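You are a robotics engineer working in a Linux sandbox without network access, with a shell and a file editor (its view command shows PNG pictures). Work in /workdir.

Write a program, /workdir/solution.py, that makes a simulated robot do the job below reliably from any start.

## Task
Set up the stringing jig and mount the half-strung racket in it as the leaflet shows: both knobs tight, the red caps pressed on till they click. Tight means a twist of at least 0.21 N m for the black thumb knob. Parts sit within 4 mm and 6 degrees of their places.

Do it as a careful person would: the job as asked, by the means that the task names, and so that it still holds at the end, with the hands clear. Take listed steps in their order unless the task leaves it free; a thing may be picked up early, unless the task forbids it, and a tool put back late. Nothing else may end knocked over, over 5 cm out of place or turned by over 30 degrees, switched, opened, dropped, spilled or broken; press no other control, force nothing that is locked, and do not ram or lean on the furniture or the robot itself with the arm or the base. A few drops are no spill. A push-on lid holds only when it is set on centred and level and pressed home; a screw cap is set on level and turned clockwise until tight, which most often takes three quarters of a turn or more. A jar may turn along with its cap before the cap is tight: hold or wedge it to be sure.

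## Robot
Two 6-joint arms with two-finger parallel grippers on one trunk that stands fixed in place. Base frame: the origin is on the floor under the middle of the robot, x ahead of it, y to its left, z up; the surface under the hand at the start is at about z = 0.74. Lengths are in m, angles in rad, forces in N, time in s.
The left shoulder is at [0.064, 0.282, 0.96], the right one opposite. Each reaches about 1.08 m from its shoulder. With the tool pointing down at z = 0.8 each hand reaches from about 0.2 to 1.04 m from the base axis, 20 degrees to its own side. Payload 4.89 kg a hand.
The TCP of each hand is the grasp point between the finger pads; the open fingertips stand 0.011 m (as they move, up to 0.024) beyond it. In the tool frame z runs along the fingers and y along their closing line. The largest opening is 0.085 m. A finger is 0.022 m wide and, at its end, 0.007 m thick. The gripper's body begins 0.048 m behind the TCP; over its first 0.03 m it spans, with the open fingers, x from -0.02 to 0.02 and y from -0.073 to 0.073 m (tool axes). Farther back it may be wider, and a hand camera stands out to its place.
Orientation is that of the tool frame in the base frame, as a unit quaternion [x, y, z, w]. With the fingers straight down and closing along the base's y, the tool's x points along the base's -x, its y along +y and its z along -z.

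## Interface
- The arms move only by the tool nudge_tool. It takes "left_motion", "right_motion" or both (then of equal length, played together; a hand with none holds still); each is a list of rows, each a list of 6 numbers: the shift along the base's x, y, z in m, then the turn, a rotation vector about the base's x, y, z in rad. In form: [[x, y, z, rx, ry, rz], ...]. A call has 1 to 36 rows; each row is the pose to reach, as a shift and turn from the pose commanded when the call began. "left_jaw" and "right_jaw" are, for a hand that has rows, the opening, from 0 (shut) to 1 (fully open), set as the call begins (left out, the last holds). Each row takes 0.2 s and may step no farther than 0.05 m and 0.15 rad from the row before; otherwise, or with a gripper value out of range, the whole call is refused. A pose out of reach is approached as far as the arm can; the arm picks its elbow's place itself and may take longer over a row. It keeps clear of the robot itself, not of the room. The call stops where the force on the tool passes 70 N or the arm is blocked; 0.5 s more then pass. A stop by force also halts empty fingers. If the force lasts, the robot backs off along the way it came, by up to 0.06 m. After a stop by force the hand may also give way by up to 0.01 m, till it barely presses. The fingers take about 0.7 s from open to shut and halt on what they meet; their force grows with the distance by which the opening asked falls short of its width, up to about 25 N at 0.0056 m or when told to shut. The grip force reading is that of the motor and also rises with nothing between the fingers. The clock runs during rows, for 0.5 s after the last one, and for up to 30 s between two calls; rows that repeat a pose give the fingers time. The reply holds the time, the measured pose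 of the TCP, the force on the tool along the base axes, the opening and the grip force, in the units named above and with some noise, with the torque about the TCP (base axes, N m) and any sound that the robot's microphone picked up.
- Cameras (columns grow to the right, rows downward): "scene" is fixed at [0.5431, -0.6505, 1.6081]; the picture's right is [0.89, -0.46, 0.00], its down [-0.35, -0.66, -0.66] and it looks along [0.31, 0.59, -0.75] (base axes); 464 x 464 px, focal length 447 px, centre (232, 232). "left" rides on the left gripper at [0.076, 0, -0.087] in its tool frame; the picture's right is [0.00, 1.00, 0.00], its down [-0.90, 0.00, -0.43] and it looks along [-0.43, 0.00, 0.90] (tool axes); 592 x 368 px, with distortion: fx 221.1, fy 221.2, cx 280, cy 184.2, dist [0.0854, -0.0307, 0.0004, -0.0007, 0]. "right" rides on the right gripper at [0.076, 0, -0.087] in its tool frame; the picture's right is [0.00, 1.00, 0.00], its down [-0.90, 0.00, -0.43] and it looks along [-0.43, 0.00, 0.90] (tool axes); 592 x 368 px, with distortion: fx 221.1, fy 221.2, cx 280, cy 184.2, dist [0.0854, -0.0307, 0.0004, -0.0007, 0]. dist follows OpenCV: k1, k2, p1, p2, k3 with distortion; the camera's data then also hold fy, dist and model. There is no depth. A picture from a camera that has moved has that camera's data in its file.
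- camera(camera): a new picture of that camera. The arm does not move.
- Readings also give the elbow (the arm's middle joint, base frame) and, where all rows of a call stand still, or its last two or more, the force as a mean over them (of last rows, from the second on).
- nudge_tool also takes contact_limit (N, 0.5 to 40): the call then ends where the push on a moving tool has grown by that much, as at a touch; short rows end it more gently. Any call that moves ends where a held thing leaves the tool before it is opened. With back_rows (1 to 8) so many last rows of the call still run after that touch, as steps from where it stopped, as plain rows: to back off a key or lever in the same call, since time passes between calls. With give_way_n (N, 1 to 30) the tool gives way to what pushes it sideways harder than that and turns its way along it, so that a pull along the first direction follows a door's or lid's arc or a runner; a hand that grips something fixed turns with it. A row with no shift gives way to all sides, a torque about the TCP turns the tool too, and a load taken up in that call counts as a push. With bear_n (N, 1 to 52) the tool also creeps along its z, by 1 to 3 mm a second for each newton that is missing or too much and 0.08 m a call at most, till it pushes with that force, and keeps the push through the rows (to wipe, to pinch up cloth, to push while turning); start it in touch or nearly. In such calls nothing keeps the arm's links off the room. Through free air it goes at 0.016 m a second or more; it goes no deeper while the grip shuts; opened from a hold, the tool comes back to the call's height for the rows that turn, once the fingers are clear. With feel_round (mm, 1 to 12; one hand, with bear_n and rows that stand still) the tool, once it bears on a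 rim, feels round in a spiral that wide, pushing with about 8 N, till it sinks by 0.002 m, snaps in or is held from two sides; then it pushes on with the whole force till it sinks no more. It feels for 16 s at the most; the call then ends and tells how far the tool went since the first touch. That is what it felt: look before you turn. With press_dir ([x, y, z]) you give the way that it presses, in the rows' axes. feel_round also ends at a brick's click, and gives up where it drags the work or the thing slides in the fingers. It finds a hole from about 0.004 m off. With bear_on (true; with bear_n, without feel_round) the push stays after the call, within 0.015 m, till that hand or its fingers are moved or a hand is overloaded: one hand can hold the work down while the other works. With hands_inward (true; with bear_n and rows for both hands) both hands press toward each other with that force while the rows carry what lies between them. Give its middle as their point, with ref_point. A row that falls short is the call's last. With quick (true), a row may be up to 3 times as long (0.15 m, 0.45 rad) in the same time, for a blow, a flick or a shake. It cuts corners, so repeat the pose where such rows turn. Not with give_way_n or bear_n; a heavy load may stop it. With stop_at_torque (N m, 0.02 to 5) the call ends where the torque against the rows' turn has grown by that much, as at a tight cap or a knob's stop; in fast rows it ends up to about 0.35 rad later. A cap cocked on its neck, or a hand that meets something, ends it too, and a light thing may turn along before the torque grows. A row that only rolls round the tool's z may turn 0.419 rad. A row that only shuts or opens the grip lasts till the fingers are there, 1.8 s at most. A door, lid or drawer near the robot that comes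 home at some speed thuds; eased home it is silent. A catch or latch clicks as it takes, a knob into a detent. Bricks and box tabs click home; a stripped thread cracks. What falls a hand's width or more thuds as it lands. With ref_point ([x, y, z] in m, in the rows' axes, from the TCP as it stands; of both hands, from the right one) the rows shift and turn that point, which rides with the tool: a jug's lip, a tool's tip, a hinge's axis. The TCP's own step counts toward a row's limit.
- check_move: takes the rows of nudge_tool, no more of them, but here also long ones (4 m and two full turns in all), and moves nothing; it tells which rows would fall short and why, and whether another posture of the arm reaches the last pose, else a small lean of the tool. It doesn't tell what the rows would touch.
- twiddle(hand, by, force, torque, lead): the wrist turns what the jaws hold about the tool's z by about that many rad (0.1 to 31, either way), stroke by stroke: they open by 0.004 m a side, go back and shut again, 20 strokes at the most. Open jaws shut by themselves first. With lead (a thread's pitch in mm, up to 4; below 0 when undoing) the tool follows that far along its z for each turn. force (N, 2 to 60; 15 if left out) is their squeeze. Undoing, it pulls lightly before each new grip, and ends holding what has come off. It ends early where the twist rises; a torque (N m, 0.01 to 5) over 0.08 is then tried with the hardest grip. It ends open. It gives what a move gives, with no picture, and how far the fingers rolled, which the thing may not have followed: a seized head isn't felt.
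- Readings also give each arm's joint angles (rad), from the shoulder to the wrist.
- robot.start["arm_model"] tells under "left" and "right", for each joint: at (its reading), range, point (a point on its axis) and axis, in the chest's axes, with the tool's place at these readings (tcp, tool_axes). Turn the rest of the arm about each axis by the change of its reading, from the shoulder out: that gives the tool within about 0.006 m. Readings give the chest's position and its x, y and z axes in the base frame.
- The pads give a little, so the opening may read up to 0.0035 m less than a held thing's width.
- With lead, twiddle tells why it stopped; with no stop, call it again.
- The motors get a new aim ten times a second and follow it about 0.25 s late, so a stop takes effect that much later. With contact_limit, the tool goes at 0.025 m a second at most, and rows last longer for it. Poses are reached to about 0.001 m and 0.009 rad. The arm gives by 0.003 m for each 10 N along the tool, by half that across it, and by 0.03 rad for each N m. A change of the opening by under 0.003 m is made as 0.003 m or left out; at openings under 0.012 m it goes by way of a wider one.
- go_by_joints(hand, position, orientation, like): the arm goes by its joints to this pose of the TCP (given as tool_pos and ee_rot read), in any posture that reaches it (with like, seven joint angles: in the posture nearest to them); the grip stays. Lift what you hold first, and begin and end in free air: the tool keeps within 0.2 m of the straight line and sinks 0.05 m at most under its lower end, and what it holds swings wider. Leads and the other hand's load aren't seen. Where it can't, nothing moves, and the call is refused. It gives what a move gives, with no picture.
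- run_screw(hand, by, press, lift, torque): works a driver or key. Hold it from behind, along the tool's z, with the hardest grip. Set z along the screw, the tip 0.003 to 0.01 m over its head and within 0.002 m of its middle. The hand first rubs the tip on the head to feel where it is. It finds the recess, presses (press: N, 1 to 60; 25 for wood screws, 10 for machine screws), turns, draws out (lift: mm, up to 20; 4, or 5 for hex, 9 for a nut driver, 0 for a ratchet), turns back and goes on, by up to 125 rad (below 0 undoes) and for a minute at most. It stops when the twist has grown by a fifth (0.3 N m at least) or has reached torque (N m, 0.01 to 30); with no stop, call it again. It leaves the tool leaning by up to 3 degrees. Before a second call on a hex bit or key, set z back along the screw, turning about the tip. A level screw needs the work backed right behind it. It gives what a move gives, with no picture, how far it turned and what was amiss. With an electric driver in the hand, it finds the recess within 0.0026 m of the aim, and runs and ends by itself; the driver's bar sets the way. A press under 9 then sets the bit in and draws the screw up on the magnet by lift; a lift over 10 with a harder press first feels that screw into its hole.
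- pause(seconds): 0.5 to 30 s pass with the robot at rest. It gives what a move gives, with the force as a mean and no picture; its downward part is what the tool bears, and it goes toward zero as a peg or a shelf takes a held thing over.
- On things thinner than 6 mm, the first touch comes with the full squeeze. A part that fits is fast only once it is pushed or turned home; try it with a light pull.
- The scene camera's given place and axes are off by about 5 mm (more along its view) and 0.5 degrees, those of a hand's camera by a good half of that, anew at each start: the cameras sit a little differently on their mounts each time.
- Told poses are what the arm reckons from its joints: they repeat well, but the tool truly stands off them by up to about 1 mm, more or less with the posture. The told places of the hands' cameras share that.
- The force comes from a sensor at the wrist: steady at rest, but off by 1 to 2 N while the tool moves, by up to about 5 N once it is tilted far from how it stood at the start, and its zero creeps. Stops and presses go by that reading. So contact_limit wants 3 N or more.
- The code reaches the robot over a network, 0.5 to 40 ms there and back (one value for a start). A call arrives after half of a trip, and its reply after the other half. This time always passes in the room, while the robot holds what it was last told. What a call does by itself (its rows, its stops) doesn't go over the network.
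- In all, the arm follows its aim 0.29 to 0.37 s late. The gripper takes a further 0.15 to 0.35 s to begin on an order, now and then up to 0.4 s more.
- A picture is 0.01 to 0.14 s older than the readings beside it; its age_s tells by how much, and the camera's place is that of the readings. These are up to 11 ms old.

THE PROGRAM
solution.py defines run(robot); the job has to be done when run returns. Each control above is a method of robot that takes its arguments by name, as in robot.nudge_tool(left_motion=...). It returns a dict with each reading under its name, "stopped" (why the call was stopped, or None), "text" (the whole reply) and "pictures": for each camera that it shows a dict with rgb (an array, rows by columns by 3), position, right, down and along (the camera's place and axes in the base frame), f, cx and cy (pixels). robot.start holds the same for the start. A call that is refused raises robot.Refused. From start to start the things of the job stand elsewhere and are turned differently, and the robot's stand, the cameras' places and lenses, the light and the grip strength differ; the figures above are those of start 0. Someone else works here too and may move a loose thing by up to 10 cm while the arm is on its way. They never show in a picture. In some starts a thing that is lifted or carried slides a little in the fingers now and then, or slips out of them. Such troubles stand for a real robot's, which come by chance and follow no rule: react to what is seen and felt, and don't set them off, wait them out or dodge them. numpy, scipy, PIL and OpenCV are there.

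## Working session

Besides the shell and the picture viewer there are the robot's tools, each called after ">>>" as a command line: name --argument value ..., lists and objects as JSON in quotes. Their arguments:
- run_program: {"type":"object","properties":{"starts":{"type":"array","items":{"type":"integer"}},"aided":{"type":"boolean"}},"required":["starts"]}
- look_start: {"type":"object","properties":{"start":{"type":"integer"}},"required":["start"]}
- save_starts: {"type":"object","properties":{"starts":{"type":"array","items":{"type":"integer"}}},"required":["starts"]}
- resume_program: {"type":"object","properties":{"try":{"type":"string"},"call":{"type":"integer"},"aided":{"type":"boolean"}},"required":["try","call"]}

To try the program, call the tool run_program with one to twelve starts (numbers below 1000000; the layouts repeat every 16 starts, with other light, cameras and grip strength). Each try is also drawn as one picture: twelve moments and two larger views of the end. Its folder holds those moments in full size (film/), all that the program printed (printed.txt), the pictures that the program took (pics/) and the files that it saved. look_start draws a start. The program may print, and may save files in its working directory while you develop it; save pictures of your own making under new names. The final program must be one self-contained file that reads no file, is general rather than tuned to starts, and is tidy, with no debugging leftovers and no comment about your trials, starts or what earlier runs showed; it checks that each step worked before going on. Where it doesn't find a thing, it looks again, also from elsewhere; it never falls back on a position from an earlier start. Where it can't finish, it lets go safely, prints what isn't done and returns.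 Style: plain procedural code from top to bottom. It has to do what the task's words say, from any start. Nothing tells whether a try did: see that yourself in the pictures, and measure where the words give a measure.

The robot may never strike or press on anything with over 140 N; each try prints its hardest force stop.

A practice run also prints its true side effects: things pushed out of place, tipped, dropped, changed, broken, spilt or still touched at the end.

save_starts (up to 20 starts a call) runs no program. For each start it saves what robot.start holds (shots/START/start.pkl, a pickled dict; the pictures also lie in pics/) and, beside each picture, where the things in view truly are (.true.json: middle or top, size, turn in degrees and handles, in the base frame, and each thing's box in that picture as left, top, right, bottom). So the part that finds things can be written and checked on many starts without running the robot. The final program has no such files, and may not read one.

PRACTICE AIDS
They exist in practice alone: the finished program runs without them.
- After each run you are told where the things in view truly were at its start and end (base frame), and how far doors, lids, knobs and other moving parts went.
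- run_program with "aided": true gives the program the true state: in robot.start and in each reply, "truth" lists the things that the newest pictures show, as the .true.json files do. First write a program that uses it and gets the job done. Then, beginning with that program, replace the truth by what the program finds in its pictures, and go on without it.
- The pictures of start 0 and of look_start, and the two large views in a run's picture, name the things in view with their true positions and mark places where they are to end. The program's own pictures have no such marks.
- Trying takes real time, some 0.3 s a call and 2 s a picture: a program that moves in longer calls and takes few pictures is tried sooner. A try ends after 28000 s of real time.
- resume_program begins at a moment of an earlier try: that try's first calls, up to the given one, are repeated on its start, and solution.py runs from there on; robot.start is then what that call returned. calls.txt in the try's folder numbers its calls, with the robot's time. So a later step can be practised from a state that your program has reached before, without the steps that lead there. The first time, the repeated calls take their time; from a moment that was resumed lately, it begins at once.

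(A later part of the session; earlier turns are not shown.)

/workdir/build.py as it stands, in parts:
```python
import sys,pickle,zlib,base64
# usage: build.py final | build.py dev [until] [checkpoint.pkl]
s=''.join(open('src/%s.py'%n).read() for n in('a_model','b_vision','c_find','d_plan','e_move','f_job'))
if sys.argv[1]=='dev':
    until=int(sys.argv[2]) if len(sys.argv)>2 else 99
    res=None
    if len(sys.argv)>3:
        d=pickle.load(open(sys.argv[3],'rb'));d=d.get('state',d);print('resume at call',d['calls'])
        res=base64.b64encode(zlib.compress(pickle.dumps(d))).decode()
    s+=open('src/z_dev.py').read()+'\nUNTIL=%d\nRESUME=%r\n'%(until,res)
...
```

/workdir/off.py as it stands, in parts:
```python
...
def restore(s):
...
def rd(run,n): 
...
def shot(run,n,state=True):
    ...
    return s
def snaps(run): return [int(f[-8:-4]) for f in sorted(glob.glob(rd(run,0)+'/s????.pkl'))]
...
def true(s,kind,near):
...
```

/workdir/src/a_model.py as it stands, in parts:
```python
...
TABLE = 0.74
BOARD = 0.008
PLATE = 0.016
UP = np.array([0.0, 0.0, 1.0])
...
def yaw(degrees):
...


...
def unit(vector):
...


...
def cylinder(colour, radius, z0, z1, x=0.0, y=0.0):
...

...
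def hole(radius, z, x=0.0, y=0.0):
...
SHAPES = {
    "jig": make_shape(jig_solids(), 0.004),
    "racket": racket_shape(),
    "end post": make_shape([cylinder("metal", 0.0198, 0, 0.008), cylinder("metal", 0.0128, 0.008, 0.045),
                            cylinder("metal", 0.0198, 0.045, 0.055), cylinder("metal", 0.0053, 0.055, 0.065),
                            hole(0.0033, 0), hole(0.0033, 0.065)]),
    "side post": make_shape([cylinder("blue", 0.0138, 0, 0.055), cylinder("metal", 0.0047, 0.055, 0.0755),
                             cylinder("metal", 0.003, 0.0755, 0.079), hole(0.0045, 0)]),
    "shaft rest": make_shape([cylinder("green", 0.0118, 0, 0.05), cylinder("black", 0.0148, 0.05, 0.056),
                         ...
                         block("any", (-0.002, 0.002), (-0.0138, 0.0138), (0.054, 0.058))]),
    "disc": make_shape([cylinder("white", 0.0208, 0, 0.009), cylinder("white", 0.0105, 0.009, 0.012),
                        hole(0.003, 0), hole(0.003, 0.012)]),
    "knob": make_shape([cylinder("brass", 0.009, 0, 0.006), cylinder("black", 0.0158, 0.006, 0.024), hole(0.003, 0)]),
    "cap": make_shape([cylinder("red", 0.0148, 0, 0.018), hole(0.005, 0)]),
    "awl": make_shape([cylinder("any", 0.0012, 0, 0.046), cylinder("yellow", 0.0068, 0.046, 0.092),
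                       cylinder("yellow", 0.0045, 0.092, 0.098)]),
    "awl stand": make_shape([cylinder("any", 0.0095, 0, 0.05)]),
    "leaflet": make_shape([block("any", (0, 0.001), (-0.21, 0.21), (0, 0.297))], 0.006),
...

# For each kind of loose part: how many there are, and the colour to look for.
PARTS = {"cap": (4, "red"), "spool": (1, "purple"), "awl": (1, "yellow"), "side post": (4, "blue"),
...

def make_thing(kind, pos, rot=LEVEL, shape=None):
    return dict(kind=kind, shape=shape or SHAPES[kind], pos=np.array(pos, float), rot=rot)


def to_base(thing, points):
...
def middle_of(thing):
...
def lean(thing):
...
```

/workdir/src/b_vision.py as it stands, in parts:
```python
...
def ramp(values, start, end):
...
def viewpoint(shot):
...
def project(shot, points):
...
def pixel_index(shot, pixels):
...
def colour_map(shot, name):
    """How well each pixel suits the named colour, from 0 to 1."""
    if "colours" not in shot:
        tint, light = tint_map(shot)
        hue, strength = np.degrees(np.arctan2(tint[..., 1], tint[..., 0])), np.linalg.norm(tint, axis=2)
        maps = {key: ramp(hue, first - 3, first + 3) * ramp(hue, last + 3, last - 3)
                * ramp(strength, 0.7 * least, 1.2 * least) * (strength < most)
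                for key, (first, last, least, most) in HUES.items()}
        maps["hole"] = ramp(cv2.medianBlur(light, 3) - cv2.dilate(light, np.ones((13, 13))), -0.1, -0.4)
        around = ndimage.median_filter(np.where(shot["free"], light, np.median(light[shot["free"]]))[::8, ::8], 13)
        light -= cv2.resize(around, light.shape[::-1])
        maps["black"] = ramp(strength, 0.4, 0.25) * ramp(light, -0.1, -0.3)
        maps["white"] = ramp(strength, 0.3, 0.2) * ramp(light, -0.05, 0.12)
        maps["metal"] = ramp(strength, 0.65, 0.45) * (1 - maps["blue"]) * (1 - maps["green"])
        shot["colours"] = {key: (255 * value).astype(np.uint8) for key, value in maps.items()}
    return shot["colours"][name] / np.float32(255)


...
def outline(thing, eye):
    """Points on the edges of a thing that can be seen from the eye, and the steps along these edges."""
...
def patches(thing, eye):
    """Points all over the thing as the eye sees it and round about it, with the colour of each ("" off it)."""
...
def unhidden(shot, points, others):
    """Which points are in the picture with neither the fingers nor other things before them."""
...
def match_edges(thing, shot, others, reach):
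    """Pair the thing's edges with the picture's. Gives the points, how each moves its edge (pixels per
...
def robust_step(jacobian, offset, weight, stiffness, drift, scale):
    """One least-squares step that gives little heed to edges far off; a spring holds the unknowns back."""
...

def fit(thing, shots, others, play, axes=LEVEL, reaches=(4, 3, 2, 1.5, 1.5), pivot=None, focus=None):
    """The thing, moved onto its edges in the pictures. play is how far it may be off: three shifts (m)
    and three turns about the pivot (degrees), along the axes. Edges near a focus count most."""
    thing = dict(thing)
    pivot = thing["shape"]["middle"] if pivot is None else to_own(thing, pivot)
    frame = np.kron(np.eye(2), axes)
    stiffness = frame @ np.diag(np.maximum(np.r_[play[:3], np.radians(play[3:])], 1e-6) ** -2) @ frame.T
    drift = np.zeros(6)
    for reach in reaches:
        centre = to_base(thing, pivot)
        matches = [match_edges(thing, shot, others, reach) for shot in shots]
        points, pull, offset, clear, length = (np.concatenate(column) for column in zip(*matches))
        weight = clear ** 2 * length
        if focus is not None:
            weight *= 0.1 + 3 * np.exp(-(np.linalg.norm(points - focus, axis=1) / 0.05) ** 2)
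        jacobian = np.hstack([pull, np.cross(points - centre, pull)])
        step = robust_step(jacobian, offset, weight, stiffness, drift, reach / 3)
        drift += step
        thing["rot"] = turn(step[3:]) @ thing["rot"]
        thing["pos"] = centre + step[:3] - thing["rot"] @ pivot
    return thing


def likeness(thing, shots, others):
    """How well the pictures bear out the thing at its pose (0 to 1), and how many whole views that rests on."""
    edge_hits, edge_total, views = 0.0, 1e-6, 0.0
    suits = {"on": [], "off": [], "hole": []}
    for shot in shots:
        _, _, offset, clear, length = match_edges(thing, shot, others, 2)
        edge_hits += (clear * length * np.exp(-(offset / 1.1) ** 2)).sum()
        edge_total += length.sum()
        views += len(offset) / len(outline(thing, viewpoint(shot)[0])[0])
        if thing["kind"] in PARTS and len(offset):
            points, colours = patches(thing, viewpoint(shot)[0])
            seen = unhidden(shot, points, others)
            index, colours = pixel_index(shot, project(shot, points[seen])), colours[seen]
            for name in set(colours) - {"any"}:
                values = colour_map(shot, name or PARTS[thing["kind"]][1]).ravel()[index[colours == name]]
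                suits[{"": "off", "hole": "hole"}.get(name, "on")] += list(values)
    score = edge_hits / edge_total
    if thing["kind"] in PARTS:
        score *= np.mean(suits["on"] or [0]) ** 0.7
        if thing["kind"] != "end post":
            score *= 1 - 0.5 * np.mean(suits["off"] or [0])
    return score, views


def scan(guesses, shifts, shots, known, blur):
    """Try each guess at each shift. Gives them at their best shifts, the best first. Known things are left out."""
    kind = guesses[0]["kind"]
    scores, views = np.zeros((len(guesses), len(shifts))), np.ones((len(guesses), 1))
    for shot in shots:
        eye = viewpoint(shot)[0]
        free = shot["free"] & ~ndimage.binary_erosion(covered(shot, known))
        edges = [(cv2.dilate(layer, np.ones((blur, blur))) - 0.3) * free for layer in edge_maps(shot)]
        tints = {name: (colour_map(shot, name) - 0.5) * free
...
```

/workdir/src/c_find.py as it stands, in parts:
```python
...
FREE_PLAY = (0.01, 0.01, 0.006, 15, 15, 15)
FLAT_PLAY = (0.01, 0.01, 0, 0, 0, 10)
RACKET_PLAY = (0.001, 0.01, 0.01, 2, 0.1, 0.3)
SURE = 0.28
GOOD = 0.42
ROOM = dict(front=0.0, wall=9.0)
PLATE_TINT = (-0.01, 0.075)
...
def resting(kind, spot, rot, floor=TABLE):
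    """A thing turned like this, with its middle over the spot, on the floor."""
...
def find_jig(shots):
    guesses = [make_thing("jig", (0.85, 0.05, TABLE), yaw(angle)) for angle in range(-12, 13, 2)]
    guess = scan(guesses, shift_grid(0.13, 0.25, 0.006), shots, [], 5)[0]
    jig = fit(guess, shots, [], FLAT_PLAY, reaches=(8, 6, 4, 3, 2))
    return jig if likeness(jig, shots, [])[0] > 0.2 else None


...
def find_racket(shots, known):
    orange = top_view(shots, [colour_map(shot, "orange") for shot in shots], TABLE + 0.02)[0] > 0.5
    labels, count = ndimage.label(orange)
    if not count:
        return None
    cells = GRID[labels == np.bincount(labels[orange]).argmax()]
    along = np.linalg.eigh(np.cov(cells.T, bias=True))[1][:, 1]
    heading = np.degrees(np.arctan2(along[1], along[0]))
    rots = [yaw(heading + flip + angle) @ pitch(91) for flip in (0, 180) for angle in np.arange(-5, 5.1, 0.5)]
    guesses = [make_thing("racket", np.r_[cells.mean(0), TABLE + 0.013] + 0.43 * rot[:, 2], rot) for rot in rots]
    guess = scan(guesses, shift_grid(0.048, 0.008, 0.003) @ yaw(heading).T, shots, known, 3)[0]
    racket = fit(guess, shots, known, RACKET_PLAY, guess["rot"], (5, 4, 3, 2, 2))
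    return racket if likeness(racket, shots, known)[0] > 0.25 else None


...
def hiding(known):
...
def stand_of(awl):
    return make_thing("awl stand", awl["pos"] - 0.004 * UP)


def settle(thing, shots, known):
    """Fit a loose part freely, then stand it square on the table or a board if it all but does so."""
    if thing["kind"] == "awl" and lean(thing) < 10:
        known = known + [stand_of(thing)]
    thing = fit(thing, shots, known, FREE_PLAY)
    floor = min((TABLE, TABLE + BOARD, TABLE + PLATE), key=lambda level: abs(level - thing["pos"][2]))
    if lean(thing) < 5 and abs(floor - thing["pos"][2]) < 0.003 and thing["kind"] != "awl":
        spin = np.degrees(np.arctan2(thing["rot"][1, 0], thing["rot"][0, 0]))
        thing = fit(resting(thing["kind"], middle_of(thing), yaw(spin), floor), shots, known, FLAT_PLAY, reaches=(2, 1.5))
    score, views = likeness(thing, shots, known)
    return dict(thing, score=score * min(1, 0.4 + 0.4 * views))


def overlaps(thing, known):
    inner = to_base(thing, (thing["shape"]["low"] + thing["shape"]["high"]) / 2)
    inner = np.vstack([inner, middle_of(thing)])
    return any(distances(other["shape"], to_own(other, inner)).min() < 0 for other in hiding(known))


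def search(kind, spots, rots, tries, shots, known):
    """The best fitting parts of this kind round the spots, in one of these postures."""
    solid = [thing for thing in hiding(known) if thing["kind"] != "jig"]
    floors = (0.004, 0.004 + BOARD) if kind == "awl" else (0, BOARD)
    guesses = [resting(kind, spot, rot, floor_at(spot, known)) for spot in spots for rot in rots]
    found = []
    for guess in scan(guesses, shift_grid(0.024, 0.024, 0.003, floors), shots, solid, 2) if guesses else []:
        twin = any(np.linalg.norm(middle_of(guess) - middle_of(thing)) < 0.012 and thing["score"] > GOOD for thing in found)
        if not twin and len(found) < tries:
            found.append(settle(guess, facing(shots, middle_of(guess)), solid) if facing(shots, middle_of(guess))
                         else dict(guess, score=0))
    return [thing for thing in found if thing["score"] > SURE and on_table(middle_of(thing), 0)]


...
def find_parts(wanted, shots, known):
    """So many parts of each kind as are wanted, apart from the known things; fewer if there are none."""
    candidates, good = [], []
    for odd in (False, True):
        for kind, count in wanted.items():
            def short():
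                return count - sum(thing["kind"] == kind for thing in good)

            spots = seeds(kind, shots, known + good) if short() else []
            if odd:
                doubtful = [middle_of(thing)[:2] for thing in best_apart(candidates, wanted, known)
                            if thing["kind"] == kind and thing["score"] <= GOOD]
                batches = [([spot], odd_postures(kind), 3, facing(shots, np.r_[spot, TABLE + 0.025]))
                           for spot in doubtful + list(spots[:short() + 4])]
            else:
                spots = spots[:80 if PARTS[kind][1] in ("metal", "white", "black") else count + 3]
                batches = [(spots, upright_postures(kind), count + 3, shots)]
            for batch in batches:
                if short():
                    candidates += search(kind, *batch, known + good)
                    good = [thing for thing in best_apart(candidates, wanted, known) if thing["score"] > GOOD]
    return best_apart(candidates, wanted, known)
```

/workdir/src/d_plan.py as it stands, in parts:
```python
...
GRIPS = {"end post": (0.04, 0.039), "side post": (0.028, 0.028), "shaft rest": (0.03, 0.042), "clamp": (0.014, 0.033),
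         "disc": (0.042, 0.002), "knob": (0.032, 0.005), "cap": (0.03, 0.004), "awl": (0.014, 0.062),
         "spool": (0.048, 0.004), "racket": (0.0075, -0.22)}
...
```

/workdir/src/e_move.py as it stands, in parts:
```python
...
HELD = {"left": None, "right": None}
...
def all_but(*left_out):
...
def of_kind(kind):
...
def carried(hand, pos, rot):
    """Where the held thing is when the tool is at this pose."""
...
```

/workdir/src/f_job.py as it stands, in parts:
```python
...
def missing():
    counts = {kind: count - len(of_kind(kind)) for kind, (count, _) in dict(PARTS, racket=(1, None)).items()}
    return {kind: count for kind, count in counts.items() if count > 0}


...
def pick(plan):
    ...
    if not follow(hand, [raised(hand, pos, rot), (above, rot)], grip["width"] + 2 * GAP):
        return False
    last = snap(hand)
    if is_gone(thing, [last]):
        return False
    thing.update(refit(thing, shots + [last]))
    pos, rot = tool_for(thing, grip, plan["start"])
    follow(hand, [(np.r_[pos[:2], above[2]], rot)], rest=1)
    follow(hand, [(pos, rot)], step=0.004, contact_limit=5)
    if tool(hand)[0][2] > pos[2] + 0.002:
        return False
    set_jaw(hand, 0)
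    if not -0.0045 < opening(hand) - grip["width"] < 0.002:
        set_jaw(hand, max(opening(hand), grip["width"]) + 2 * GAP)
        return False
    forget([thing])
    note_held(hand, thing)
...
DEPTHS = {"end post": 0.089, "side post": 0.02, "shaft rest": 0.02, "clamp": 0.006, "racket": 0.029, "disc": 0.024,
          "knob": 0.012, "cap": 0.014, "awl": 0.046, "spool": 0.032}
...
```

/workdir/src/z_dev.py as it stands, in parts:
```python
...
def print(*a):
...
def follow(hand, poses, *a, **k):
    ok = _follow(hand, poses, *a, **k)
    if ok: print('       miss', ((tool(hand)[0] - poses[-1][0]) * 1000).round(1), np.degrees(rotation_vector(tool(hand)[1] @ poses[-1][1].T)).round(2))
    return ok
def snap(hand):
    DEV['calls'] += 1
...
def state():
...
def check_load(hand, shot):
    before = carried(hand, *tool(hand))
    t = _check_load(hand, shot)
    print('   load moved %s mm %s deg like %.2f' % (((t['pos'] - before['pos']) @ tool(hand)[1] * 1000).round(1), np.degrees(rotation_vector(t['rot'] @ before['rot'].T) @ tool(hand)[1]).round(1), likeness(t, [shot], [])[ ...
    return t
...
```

```bash
cd /workdir && for s in 21 17 18 19; do echo == $s; grep -v miss runs/009_start$s/printed.txt | awk '/STEP 14/,/STEP 18/' | grep -E "contact_limit': (7|25)|bear_n" | sed -E 's/ T\[[^]]*\]//; s/-> \[[ -.0-9]+ ([0-9.]+) *\]/\1/; s/contact_limit/cl/; s/stopped in row//; s/\(.*hand\)//; s/ w0.0[0-9]+//;s/t[0-9]+ nudge//' | cut -c1-70 | paste - - - ; done
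```

```text
== 21
  #365  l n5 {'cl': 7} 0.8505 F[1.4 0.3 2. ]  5 : TOUCH	  #366  l n17 {'cl': 25} 0.8493 F[-3.2  2.2 22.9] 	  #367  l n4 {'cl': 25} 0.8493 F[-2.   1.9 16.5] 
  #390  r n5 {'cl': 7} 0.8502 F[-0.9 -0.4  6.6] 	  #391  r n17 {'cl': 25} 0.8486 F[-3.8 -2.8 24.7] 	  #392  r n4 {'cl': 25} 0.8486 F[-1.9 -0.6 20.2] 
== 17
  #441  l n5 {'cl': 7} 0.8518 F[0.2 0.7 5.7] 	  #442  l n17 {'cl': 25} 0.8472 F[-0.7  2.4 21.8] 	  #443  l n4 {'cl': 25} 0.8472 F[ 0.3  2.1 16.7] 
  #465  r n5 {'cl': 7} 0.8515 F[ 0.9 -0.3  1.3]  5 : TOUCH	  #466  r n17 {'cl': 25} 0.8485 F[-2.5  0.2 18. ] 	  #467  r n4 {'cl': 25} 0.8485 F[-0.8  0.5 11.6] 
  #489  l n5 {'cl': 7} 0.852 F[0.  0.7 0.2]  5 : TOUCH	  #490  l n17 {'cl': 25} 0.8486 F[-3.7  2.3 22.2] 	  #491  l n4 {'cl': 25} 0.8486 F[-1.7  1.5 15.3] 
  #512  l n6 {'cl': 7} 0.8512 F[1.5 0.8 1.2]  6 : TOUCH	  #513  l n17 {'cl': 25} 0.8454 F[ 0.5  4.  16.1] 	  #514  l n4 {'cl': 25} 0.8454 F[ 1.8  1.5 10. ] 
== 18
  #428  l n5 {'cl': 7} 0.8511 F[1.1 0.3 2.7]  5 : TOUCH	  #429  l n17 {'cl': 25} 0.8483 F[-1.2  0.1 19.3] 	  #430  l n4 {'cl': 25} 0.8483 F[ 0.3 -0.1 12.9] 
  #452  r n5 {'cl': 7} 0.8517 F[1.5 0.5 1.3]  5 : TOUCH	  #453  r n17 {'cl': 25} 0.8502 F[-2.2 -0.8 20.1] 	  #454  r n4 {'cl': 25} 0.8502 F[-1.7 -0.8 14.4] 
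  #495  l n5 {'cl': 7} 0.8513 F[ 0.4 -0.1  2.3]  5 : TOUCH	  #496  l n17 {'cl': 25} 0.8472 F[-1.7  1.3 21.5] 	  #497  l n4 {'cl': 25} 0.8473 F[-0.8  0.4 13.9] 
  #518  l n5 {'cl': 7} 0.8502 F[2.3 1.2 7.5] 	  #519  l n17 {'cl': 25} 0.8458 F[ 1.3  3.3 25. ] 	  #520  l n4 {'cl': 25} 0.8458 F[ 2.4  2.5 19.8] 
== 19
  #457  l n5 {'cl': 7} 0.8513 F[-0.6  0.3  6.1] 	  #458  l n17 {'cl': 25} 0.8492 F[ 0.3 -0.1 23.8] 	  #459  l n4 {'cl': 25} 0.8492 F[ 1.2 -0.1 18.9] 
  #481  r n5 {'cl': 7} 0.8508 F[0.5 1.  5.6] 	  #482  r n17 {'cl': 25} 0.8479 F[-2.9  0.1 23.8] 	  #483  r n4 {'cl': 25} 0.8479 F[ 0.5  0.9 17.3] 
  #505  l n5 {'cl': 7} 0.8515 F[-2.1  0.1  1.1]  5 : TOUCH	  #506  l n3 {'bear_n': 9, 'feel_round': 3, 'press_dir': [0, 0, -1]} 0	  #507  l n17 {'cl': 25} 0.8452 F[-3.3 -2.  24.9] 
  #508  l n4 {'cl': 25} 0.8452 F[-2.2 -2.7 18.4] 	  #529  l n3 {'bear_n': 9, 'feel_round': 3, 'press_dir': [0, 0, -1]} 0	  #530  l n17 {'cl': 25} 0.8477 F[-4.2  3.6 24.6] 
  #531  l n4 {'cl': 25} 0.8477 F[-3.3  2.6 17.7] 		
```

```bash
cd /workdir && python - <<'EOF'
s=open('/workdir/src/a_model.py').read()
s=s.replace('''cylinder("blue", 0.0138, 0, 0.055), cylinder("metal", 0.0047, 0.055, 0.0755),
                             cylinder("metal", 0.003, 0.0755, 0.079)''','''cylinder("blue", 0.0137, 0, 0.055), cylinder("metal", 0.0049, 0.055, 0.0742),
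                             cylinder("metal", 0.0024, 0.0742, 0.079)''')
s=s.replace('cylinder("white", 0.0105, 0.009, 0.012)','cylinder("white", 0.0098, 0.009, 0.0115)').replace("hole(0.003, 0), hole(0.003, 0.012)]","hole(0.003, 0), hole(0.003, 0.0115)]")
s=s.replace('cylinder("brass", 0.009, 0, 0.006), cylinder("black", 0.0158, 0.006, 0.024)','cylinder("brass", 0.009, 0, 0.01), cylinder("black", 0.0155, 0.01, 0.024)')
s=s.replace('''cylinder("any", 0.0012, 0, 0.046), cylinder("yellow", 0.0068, 0.046, 0.092),
                       cylinder("yellow", 0.0045, 0.092, 0.098)])''','''cylinder("any", 0.0011, 0, 0.046), cylinder("yellow", 0.0042, 0.046, 0.0515),
                       cylinder("yellow", 0.0072, 0.0515, 0.093), cylinder("yellow", 0.0047, 0.093, 0.098)])''')
s=s.replace('cylinder("any", 0.0095, 0, 0.05)','cylinder("any", 0.0108, 0, 0.0495)')
open('/workdir/src/a_model.py','w').write(s)
EOF
for s in 21 17 18 19; do awk '/^STEP/{st=$2} /since the first/{sub(/.*touch: /,""); printf "%s%s ", st, $0}' runs/009_start$s/printed.txt | sed 's/0\.00//g; s/, /,/g'; echo; done
cat > t7.py <<'EOF'
from off import *
import re
def cases(runs):
    out=[]
    for r in runs:
        L=open((glob.glob(rd(r,0)+'/log.txt')+[rd(r,0)+'/printed.txt'])[0]).read().splitlines();step=None;seq=[]
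        for i,l in enumerate(L):
            if l.startswith('PICK'): m=re.search(r"to (\(.*\))",l);step=eval(m.group(1)) if m else None;seq=[]
            if 'load moved' in l and step:
                seq.append(int(re.search(r'#(\d+)',L[i-1]).group(1)))
                if len(seq)==2 and step[0] not in('cap','knob','awl','racket'): out.append((r,step,seq))
    return out
C=cases(['009:21','009:17','009:18','009:19'])
D=[]
for r,step,seq in C:
    hi=shot(r,seq[0]);lo=shot(r,seq[1],False);D.append((r,step,hi,lo))
def evaluate(name,f):
    E=[]
    for r,step,hi,lo in D:
        restore(hi['state']);h=hi['hand']
        load,seat=f(h,step,hi,lo)
        tl=true(lo,step[0],middle_of(load));tj=[x for x in lo['truth'] if 'jig' in x['name']][0]
        if not tl: continue
        y0=round((tj['centre'][1]+0.011)/0.05)*0.05+0.0355
        ts=np.array([0.858+step[1],y0+step[2],0]);e=(middle_of(load)-seat)-(tl['centre']-ts)
        x=unit(lo['tool'][1][:2,0]);E.append([e[:2]@x,e[0]*-x[1]+e[1]*x[0]])
    E=np.array(E)*1000;print('%-28s n%d mean %s rms %s max %s'%(name,len(E),E.mean(0).round(2),np.sqrt((E**2).mean(0)).round(2),abs(E).max(0).round(1)))
def variant(lplay,jplay,both=False,focus=True):
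    def f(h,step,hi,lo):
        jig=of_kind('jig')[0];j0=jig
        for s in(hi,lo):
            t=carried(h,*s['tool']);t['shape']=SHAPES[t['kind']]
            if lplay: t=fit(t,[s],[],lplay,s['tool'][1],pivot=to_base(t,UP*GRIPS[t['kind']][1]))
            p,R=s['tool'];HELD[h]=dict(t,pos=(t['pos']-p)@R,rot=R.T@t['rot'])
            fo=to_base(jig,np.array(step[1:]))+UP*DEPTHS[step[0]]
            jig=fit(j0 if both else jig,[hi,lo] if both and s is lo else [s],hiding(all_but(j0))+[t],jplay,focus=fo if focus else None)
        return t,to_base(jig,np.array(step[1:])+UP*DEPTHS[step[0]])
    return f
if __name__=='__main__':
    L0=(0.0007,0.0003,0.0007,0.5,2,0.5);J0=(0.002,0.002,0,0,0,0.3);J1=(0.002,0.002,0.001,0,0,0.3);J2=(0.002,0.002,0.001,.15,.15,0.3)
    evaluate('now',variant(L0,J0))
    evaluate('no load fit',variant(None,J0))
    evaluate('z free',variant(L0,J1))
    evaluate('z free no load',variant(None,J1))
    evaluate('z free both',variant(L0,J1,True))
    evaluate('6dof',variant(L0,J2))
    evaluate('6dof nofocus',variant(L0,J2,False,False))
    evaluate('6dof both',variant(L0,J2,True))
    evaluate('6dof loose load',variant((0.002,0.001,0.002,0.5,3,0.5),J2))
EOF
python t7.py
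```

```text
0[-04,06,-0.0773] 2[13,07,-0.0201] 3[11,-03,01] 4[36,-03,-0.02] 5[44,-09,-0.0195] 10[06,22,-0.0243] 12[07,21,-67] 12[-02,-02,-02] 13[09,01,-55] 13[-04,01,-02] 18[-32,-48,-0.0455] 
0[-03,05,-0.0777] 2[16,13,-0.0201] 5[19,-01,-0.02] 6[-14,-16,0.0] 7[3,05,-69] 10[-09,07,0.0] 12[0.0,0.0,-07] 13[0.0,-14,-64] 13[01,0.0,-01] 18[-41,-35,-0.0459] 19[13,-01,-03] 
2[19,06,-0.0199] 2[-08,07,02] 3[-18,04,-0.0201] 5[19,04,-0.02] 8[-24,19,-52] 8[15,-1,-13] 8[2,01,-03] 10[-06,19,-0.0248] 12[-02,0.0,0.0] 13[11,02,-6] 13[-16,04,-11] 13[01,0.0,0.0] 18[34,14,-15] 18[-46,01,-0.0448] 
2[15,-01,-0.02] 5[05,05,-0.02] 11[-31,05,-0.0243] 12[-02,-01,-01] 13[-02,01,0.0] 16[-12,15,-03] 17[25,-01,-0.0127] 18[-43,-17,-0.0457] 
now                          n45 mean [-0.43  0.15] rms [1.2  0.69] max [4.  2.2]
no load fit                  n45 mean [-0.46  0.23] rms [1.22 0.79] max [3.7 2.3]
z free                       n45 mean [-0.36  0.17] rms [1.18 0.7 ] max [4.  2.2]
z free no load               n45 mean [-0.39  0.24] rms [1.21 0.79] max [3.7 2.3]
z free both                  n45 mean [-0.21  0.09] rms [1.21 0.67] max [4.2 2.1]
6dof                         n45 mean [-0.33  0.17] rms [1.18 0.7 ] max [4.  2.2]
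6dof nofocus                 n45 mean [-0.13  0.1 ] rms [0.93 0.59] max [2.7 1.3]
6dof both                    n45 mean [-0.18  0.1 ] rms [1.21 0.67] max [4.2 2.1]
6dof loose load              n45 mean [-0.95  0.14] rms [1.54 0.62] max [4.3 2.1]
```

```bash
cd /workdir && cat > t8.py <<'EOF'
from t7 import *
L0=(0.0007,0.0003,0.0007,0.5,2,0.5);J0=(0.002,0.002,0,0,0,0.3);J1=(0.002,0.002,0.001,0,0,0.3);J2=(0.002,0.002,0.001,.15,.15,0.3)
evaluate('3dof nofocus',variant(L0,J0,False,False))
evaluate('4dof nofocus',variant(L0,J1,False,False))
evaluate('4dof nofocus both',variant(L0,J1,True,False))
evaluate('3dof nofocus both',variant(L0,J0,True,False))
evaluate('6dof nofocus both',variant(L0,J2,True,False))
evaluate('6dof nofocus both noload',variant(None,J2,True,False))
f=variant(L0,J0,True,False)
for r,step,hi,lo in D:
    restore(hi['state']);load,seat=f(hi['hand'],step,hi,lo);tl=true(lo,step[0],middle_of(load));tj=[x for x in lo['truth'] if 'jig' in x['name']][0]
    if not tl: continue
    y0=round((tj['centre'][1]+0.011)/0.05)*0.05+0.0355;ts=np.array([0.858+step[1],y0+step[2],0])
    a=(middle_of(load)-tl['centre'])*1000;b=(seat-ts)[:2]*1000
    if np.linalg.norm(a[:2]-b)>1.4: print(r,lo['name'],lo['hand'],step[0],'load',a.round(1),tl['tilt'],'seat',b.round(1),lo['tool'][1][:,0].round(1))
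EOF
python t8.py
```

```text
3dof nofocus                 n45 mean [-0.09  0.03] rms [0.68 0.52] max [1.6 1.2]
4dof nofocus                 n45 mean [-0.12  0.11] rms [0.88 0.53] max [2.8 1.2]
4dof nofocus both            n45 mean [-0.06 -0.08] rms [0.86 0.52] max [2.7 1.2]
3dof nofocus both            n45 mean [-0.14 -0.06] rms [0.9 0.5] max [3.7 1.2]
6dof nofocus both            n45 mean [-0.03 -0.08] rms [0.88 0.54] max [2.9 1.3]
6dof nofocus both noload     n45 mean [-0.06 -0.01] rms [0.83 0.61] max [2.6 1.4]
009:21 139 right side post load [-0.1  0.2 -0.9] 0 seat [-3.7 -1.1] [-0.9 -0.5 -0.1]
009:21 159 right side post load [-0.5 -0.3 -0.9] 0 seat [-2.6 -0.6] [-0.9 -0.3 -0. ]
009:21 263 left disc load [0.1 1.1 0.8] 0 seat [-0.6 -0.2] [-0.2  1.  -0.3]
009:18 263 right clamp load [-1.8  0.1  3.5] 3 seat [-0.2  0.4] [-1.   0.  -0.2]
009:19 338 left disc load [-0.4 -2.3 -0.1] 1 seat [ 0.8 -1.1] [-0.2 -0.9 -0.4]
009:19 569 left spool load [ 2.  -1.4 -0.4] 1 seat [1.6 0.1] [-0.8  0.6 -0.2]
```

```bash
cd /workdir && cat > t8.py <<'EOF'
from t7 import *
L0=(0.0007,0.0003,0.0007,0.5,2,0.5);J0=(0.002,0.002,0,0,0,0.3)
def v2(lplay,j1,j2,axes='tool',reaches=(4,3,2,1.5,1.5)):
    def f(h,step,hi,lo):
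        jig=j0=of_kind('jig')[0]
        for s,jp in((hi,j1),(lo,j2)):
            t=carried(h,*s['tool']);t['shape']=SHAPES[t['kind']];p,R=s['tool']
            if jp:
                A=np.column_stack([np.cross(R[:,1],UP),R[:,1],UP]) if axes=='g' else R
                t=fit(t,[s],[],lplay,A,reaches,pivot=to_base(t,UP*GRIPS[t['kind']][1]))
                HELD[h]=dict(t,pos=(t['pos']-p)@R,rot=R.T@t['rot'])
                jig=fit(jig,[s],hiding(all_but(j0))+[t],jp)
        return t,to_base(jig,np.array(step[1:])+UP*DEPTHS[step[0]])
    return f
J3=(0.0007,0.0007,0,0,0,0.1)
evaluate('hi only',v2(L0,J0,None))
evaluate('tight low',v2(L0,J0,J3))
evaluate('grav 2mm',v2((0.0005,0.0003,0.002,0.5,1.5,0.5),J0,J3,'g'))
evaluate('grav 4mm',v2((0.0003,0.0003,0.004,0.5,1,0.5),J0,J3,'g',(7,5,3,2,1.5)))
evaluate('grav 4mm hi',v2((0.0003,0.0003,0.004,0.5,1,0.5),J0,None,'g',(7,5,3,2,1.5)))
EOF
python t8.py; for s in 21 17 18 19; do grep -E 'STEP|load moved' runs/009_start$s/printed.txt | awk '/STEP/{st=$2 $3} /err/{print st, $0}' | python -c "
import sys,re
for l in sys.stdin:
    m=re.search(r'err \[(.*?)\] tilt (.*)/(.*)',l)
    if m:
        e=[float(x) for x in m.group(1).split()]
        if (abs(e[2])>1.8 or abs(float(m.group(2))-float(m.group(3)))>2.5) and 'knob' not in l and 'awl' not in l: print($s,re.sub(' +',' ',l.strip()))
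"; done
```

```text
hi only                      n45 mean [-0.06 -0.17] rms [0.82 0.62] max [3.3 1.9]
tight low                    n45 mean [-0.08  0.02] rms [0.69 0.49] max [1.4 1.2]
grav 2mm                     n45 mean [-0.31  0.01] rms [0.76 0.49] max [1.5 1.1]
grav 4mm                     n45 mean [-0.23 -0.  ] rms [0.71 0.48] max [1.7 1.1]
grav 4mm hi                  n45 mean [-0.12 -0.19] rms [0.83 0.62] max [3.2 1.9]
21 9('racket', load moved [-0.8 -0.7 -4.8] mm [ 0. -1.3 0.1] deg like 0.66 err [ 0.2 4.6 -0.8] tilt 88.8/0
21 9('racket', load moved [-0.4 0.4 -2.9] mm [-0. -0.8 -0.1] deg like 0.65 err [-0.2 4.4 -0.7] tilt 89.1/1
17 6('shaft load moved [0.8 0.1 0.7] mm [-0.1 -0.5 -0. ] deg like 0.58 err [-1.5 -0.2 2.9] tilt 0.6/0
17 9('racket', load moved [-0. 0.9 -2.1] mm [-0. -0.6 -0.2] deg like 0.64 err [ 0.4 4.3 -1.6] tilt 89.6/0
17 9('racket', load moved [ 0. -0.1 -1.5] mm [ 0. -0.4 0.1] deg like 0.61 err [ 0.3 4. -1. ] tilt 89.4/0
18 2('side load moved [ 0.4 -0.2 0. ] mm [ 0.1 0.5 -0. ] deg like 0.42 err [0.2 0.3 2.4] tilt 0.6/1
18 8('clamp', load moved [ 2.4 -0.1 0.1] mm [ 0.1 3. -0. ] deg like 0.49 err [-0.9 -0.7 3.9] tilt 3.0/0
18 8('clamp', load moved [ 0.4 -0. 0.1] mm [0. 0.4 0. ] deg like 0.54 err [-1.8 0.1 3.5] tilt 0.7/3
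18 9('racket', load moved [ 0. -0.3 -2.6] mm [ 0. -0.7 0.2] deg like 0.62 err [ 0.1 3.9 -1. ] tilt 89.3/0
18 9('racket', load moved [ 0. -0.2 -2.8] mm [-0. -0.7 0.1] deg like 0.62 err [-0.1 3.3 -0.7] tilt 89.3/0
19 9('racket', load moved [ 0. -0.3 -1.8] mm [ 0. -0.5 0.1] deg like 0.54 err [ 0.1 3.4 -0.4] tilt 89.2/1
19 9('racket', load moved [ 0. -0.2 -2.1] mm [ 0. -0.5 0.1] deg like 0.57 err [ 0.2 3.3 -0.9] tilt 89.7/1
```

```bash
cd /workdir && python - <<'EOF'
from off import *
for r in('009:19','009:17','009:18','009:21'):
    last=None;out=[]
    for n in snaps(r):
        d=pickle.load(open(rd(r,n)+'/s%04d.pkl'%n,'rb'))
        x=[x for x in d['truth'] if 'racket' in x['name']]
        if x and x[0]['centre'][0]>0.8 and (x[0]['centre'],x[0]['yaw'])!=last: last=(x[0]['centre'],x[0]['yaw']);out.append('%d%s%s'%(n,*last))
    print(r,' '.join(out))
print(x)
EOF
grep STEP runs/009_start19/printed.txt | tail -11 | cut -c1-60 | sed -E 's/, [-0-9., ]+\)/)/' | paste - - - -
```

```text
009:19 295[0.858, -0.175, 0.883]0.0 297[0.858, -0.175, 0.85]0.0 303[0.858, -0.175, 0.816]0.0 486[0.858, -0.174, 0.816]0.0 511[0.858, -0.175, 0.816]0.0 534[0.862, -0.172, 0.816]1.0
009:17 260[0.858, -0.175, 0.883]0.0 262[0.858, -0.176, 0.85]0.0 268[0.858, -0.175, 0.816]0.0 517[0.857, -0.175, 0.816]0.0
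009:18 286[0.857, -0.174, 0.883]0.0 288[0.858, -0.175, 0.85]0.0 294[0.858, -0.175, 0.816]0.0
009:21 239[0.856, -0.126, 0.887]0.0 241[0.858, -0.126, 0.85]0.0 247[0.858, -0.127, 0.816]0.0 318[0.858, -0.126, 0.816]0.0 395[0.858, -0.125, 0.816]0.0
[{'name': 'half-strung racket', 'centre': [0.858, -0.125, 0.816], 'size': [0.2, 0.67, 0.032], 'yaw': 0.0, 'tilt': 0, 'foot_top_z': [0.799, 0.833]}]
STEP 9 ('racket') after call 281, 1159s (moves 	STEP 10 ('disc') after call 303, 1239s (	STEP 11 ('disc') after call 324, 1315s (m	STEP 12 ('knob') after call 344, 1386s (
STEP 13 ('knob') after call 396, 2013s (m	STEP 14 ('cap') after call 439, 2754s 	STEP 15 ('cap') after call 462, 2872	STEP 16 ('cap') after call 486, 2982s
STEP 17 ('cap') after call 511, 320	STEP 18 ('awl') after call 534, 3395s (m	STEP 19 ('spool') after call 555, 3485	
```

```bash
cd /workdir && python - <<'EOF'
s=open('/workdir/src/a_model.py').read()
a=s.index("# For each kind of loose part");b=s.index("def make_thing")
s=s[:a]+'''# For each kind of loose part: how many there are, the colour to look for, and the score of a fit beyond doubt.
PARTS = {"cap": (4, "red", 0.58), "spool": (1, "purple", 0.52), "side post": (4, "blue", 0.42),
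         "shaft rest": (1, "green", 0.48), "clamp": (2, "brass", 0.42), "awl": (1, "yellow", 0.42),
         "disc": (2, "white", 0.45), "knob": (2, "black", 0.5), "end post": (2, "metal", 0.48)}


'''+s[b:]
open('/workdir/src/a_model.py','w').write(s)

s=open('/workdir/src/b_vision.py').read()
s=s.replace("pivot=None, focus=None):","pivot=None):").replace(" along the axes. Edges near a focus count most."," along the axes.")
s=s.replace('''        weight = clear ** 2 * length
        if focus is not None:
            weight *= 0.1 + 3 * np.exp(-(np.linalg.norm(points - focus, axis=1) / 0.05) ** 2)
''','').replace("step = robust_step(jacobian, offset, weight, stiffness, drift, reach / 3)\n        drift","step = robust_step(jacobian, offset, clear ** 2 * length, stiffness, drift, reach / 3)\n        drift")
a=s.index("def likeness");b=s.index("def scan")
s=s[:a]+'''def edge_likeness(thing, shots, others):
    """How well the pictures bear out the thing's edges (0 to 1), and how many whole views that rests on."""
    hits, total, views = 0.0, 1e-6, 0.0
    for shot in shots:
        _, _, offset, clear, length = match_edges(thing, shot, others, 2)
        hits += (clear * length * np.exp(-(offset / 1.1) ** 2)).sum()
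        total += length.sum()
        views += len(offset) / max(1, len(outline(thing, viewpoint(shot)[0])[0]))
    return hits / total, views


def likeness(thing, shots, others):
    """From 0 to 1, how well the pictures bear out the thing at its pose: its edges and a loose part's colours."""
    score, views = edge_likeness(thing, shots, others)
    if thing["kind"] not in PARTS:
        return score
    on, off = [], []
    for shot in shots:
        points, colours = patches(thing, viewpoint(shot)[0])
        seen = unhidden(shot, points, others)
        index, colours = pixel_index(shot, project(shot, points[seen])), colours[seen]
        for name in set(colours) - {"any", "hole"}:
            (on if name else off).extend(colour_map(shot, name or PARTS[thing["kind"]][1]).ravel()[index[colours == name]])
    spill = 0 if thing["kind"] == "end post" else np.mean(off or [0])
    return score * np.mean(on or [0]) ** 0.7 * (1 - 0.5 * spill) * min(1, 0.4 + 0.4 * views)


'''+s[b:]
s=s.replace('''        maps["hole"] = ramp(cv2.medianBlur(light, 3) - cv2.dilate(light, np.ones((13, 13))), -0.1, -0.4)
''','''        maps["hole"] = ramp(cv2.medianBlur(light, 3) - cv2.dilate(light, np.ones((13, 13))), -0.1, -0.4)
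''')
open('/workdir/src/b_vision.py','w').write(s)

s=open('/workdir/src/c_find.py').read()
s=s.replace("GOOD = 0.42\n","").replace("likeness(jig, shots, [])[0]","likeness(jig, shots, [])").replace("likeness(racket, shots, known)[0]","likeness(racket, shots, known)")
a=s.index("def settle");b=s.index("def overlaps")
s=s[:a]+'''def settle(thing, shots, known):
    """Fit a loose part freely, then stand it square on what is under it if the pictures bear that out as well."""
    if thing["kind"] == "awl" and lean(thing) < 10:
        known = known + [stand_of(thing)]
    thing = fit(thing, shots, known, FREE_PLAY)
    thing.update(score=likeness(thing, shots, known), square=False)
    floors = TABLE + np.array([0, BOARD, PLATE]) + AWL_FOOT * (thing["kind"] == "awl")
    floor = floors[abs(floors - thing["pos"][2]).argmin()]
    if lean(thing) < 10 and abs(floor - thing["pos"][2]) < 0.004:
        spin = np.degrees(np.arctan2(thing["rot"][1, 0], thing["rot"][0, 0]))
        square = fit(resting(thing["kind"], middle_of(thing), yaw(spin), floor), shots, known, FLAT_PLAY, reaches=(3, 2, 1.5))
        square.update(score=likeness(square, shots, known), square=True)
        if square["score"] > thing["score"] * (0.8 if lean(thing) < 4 else 0.92):
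            return square
    return thing


def beyond_doubt(thing):
    return thing["score"] > PARTS[thing["kind"]][2]


'''+s[b:]
s=s.replace("SURE = 0.28","SURE = 0.28\nAWL_FOOT = 0.004").replace('awl["pos"] - 0.004 * UP','awl["pos"] - AWL_FOOT * UP').replace("floors = (0.004, 0.004 + BOARD) if","floors = (AWL_FOOT, AWL_FOOT + BOARD) if")
s=s.replace('and thing["score"] > GOOD for thing in found','and beyond_doubt(thing) for thing in found').replace('and thing["score"] <= GOOD]','and not beyond_doubt(thing)]').replace('if thing["score"] > GOOD]','if beyond_doubt(thing)]')
open('/workdir/src/c_find.py','w').write(s)

s=open('/workdir/src/f_job.py').read()
s=s.replace("for kind, (count, _) in dict(PARTS, racket=(1, None)).items()}","for kind, (count, *_) in dict(PARTS, racket=[1]).items()}")
open('/workdir/src/f_job.py','w').write(s)
s=open('/workdir/src/z_dev.py').read()
s=s.replace("likeness(t, [shot], [])[0]","edge_likeness(t, [shot], [])[0]")
s=s.replace("    return ok\ndef do_step","    with open('cp00.pkl', 'wb') as f:\n        pickle.dump(state(), f)\n    if missing(): print('!! missing', missing())\n    return ok\ndef do_step")
open('/workdir/src/z_dev.py','w').write(s)
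EOF
python build.py dev 0
```

```text
1464 lines
```

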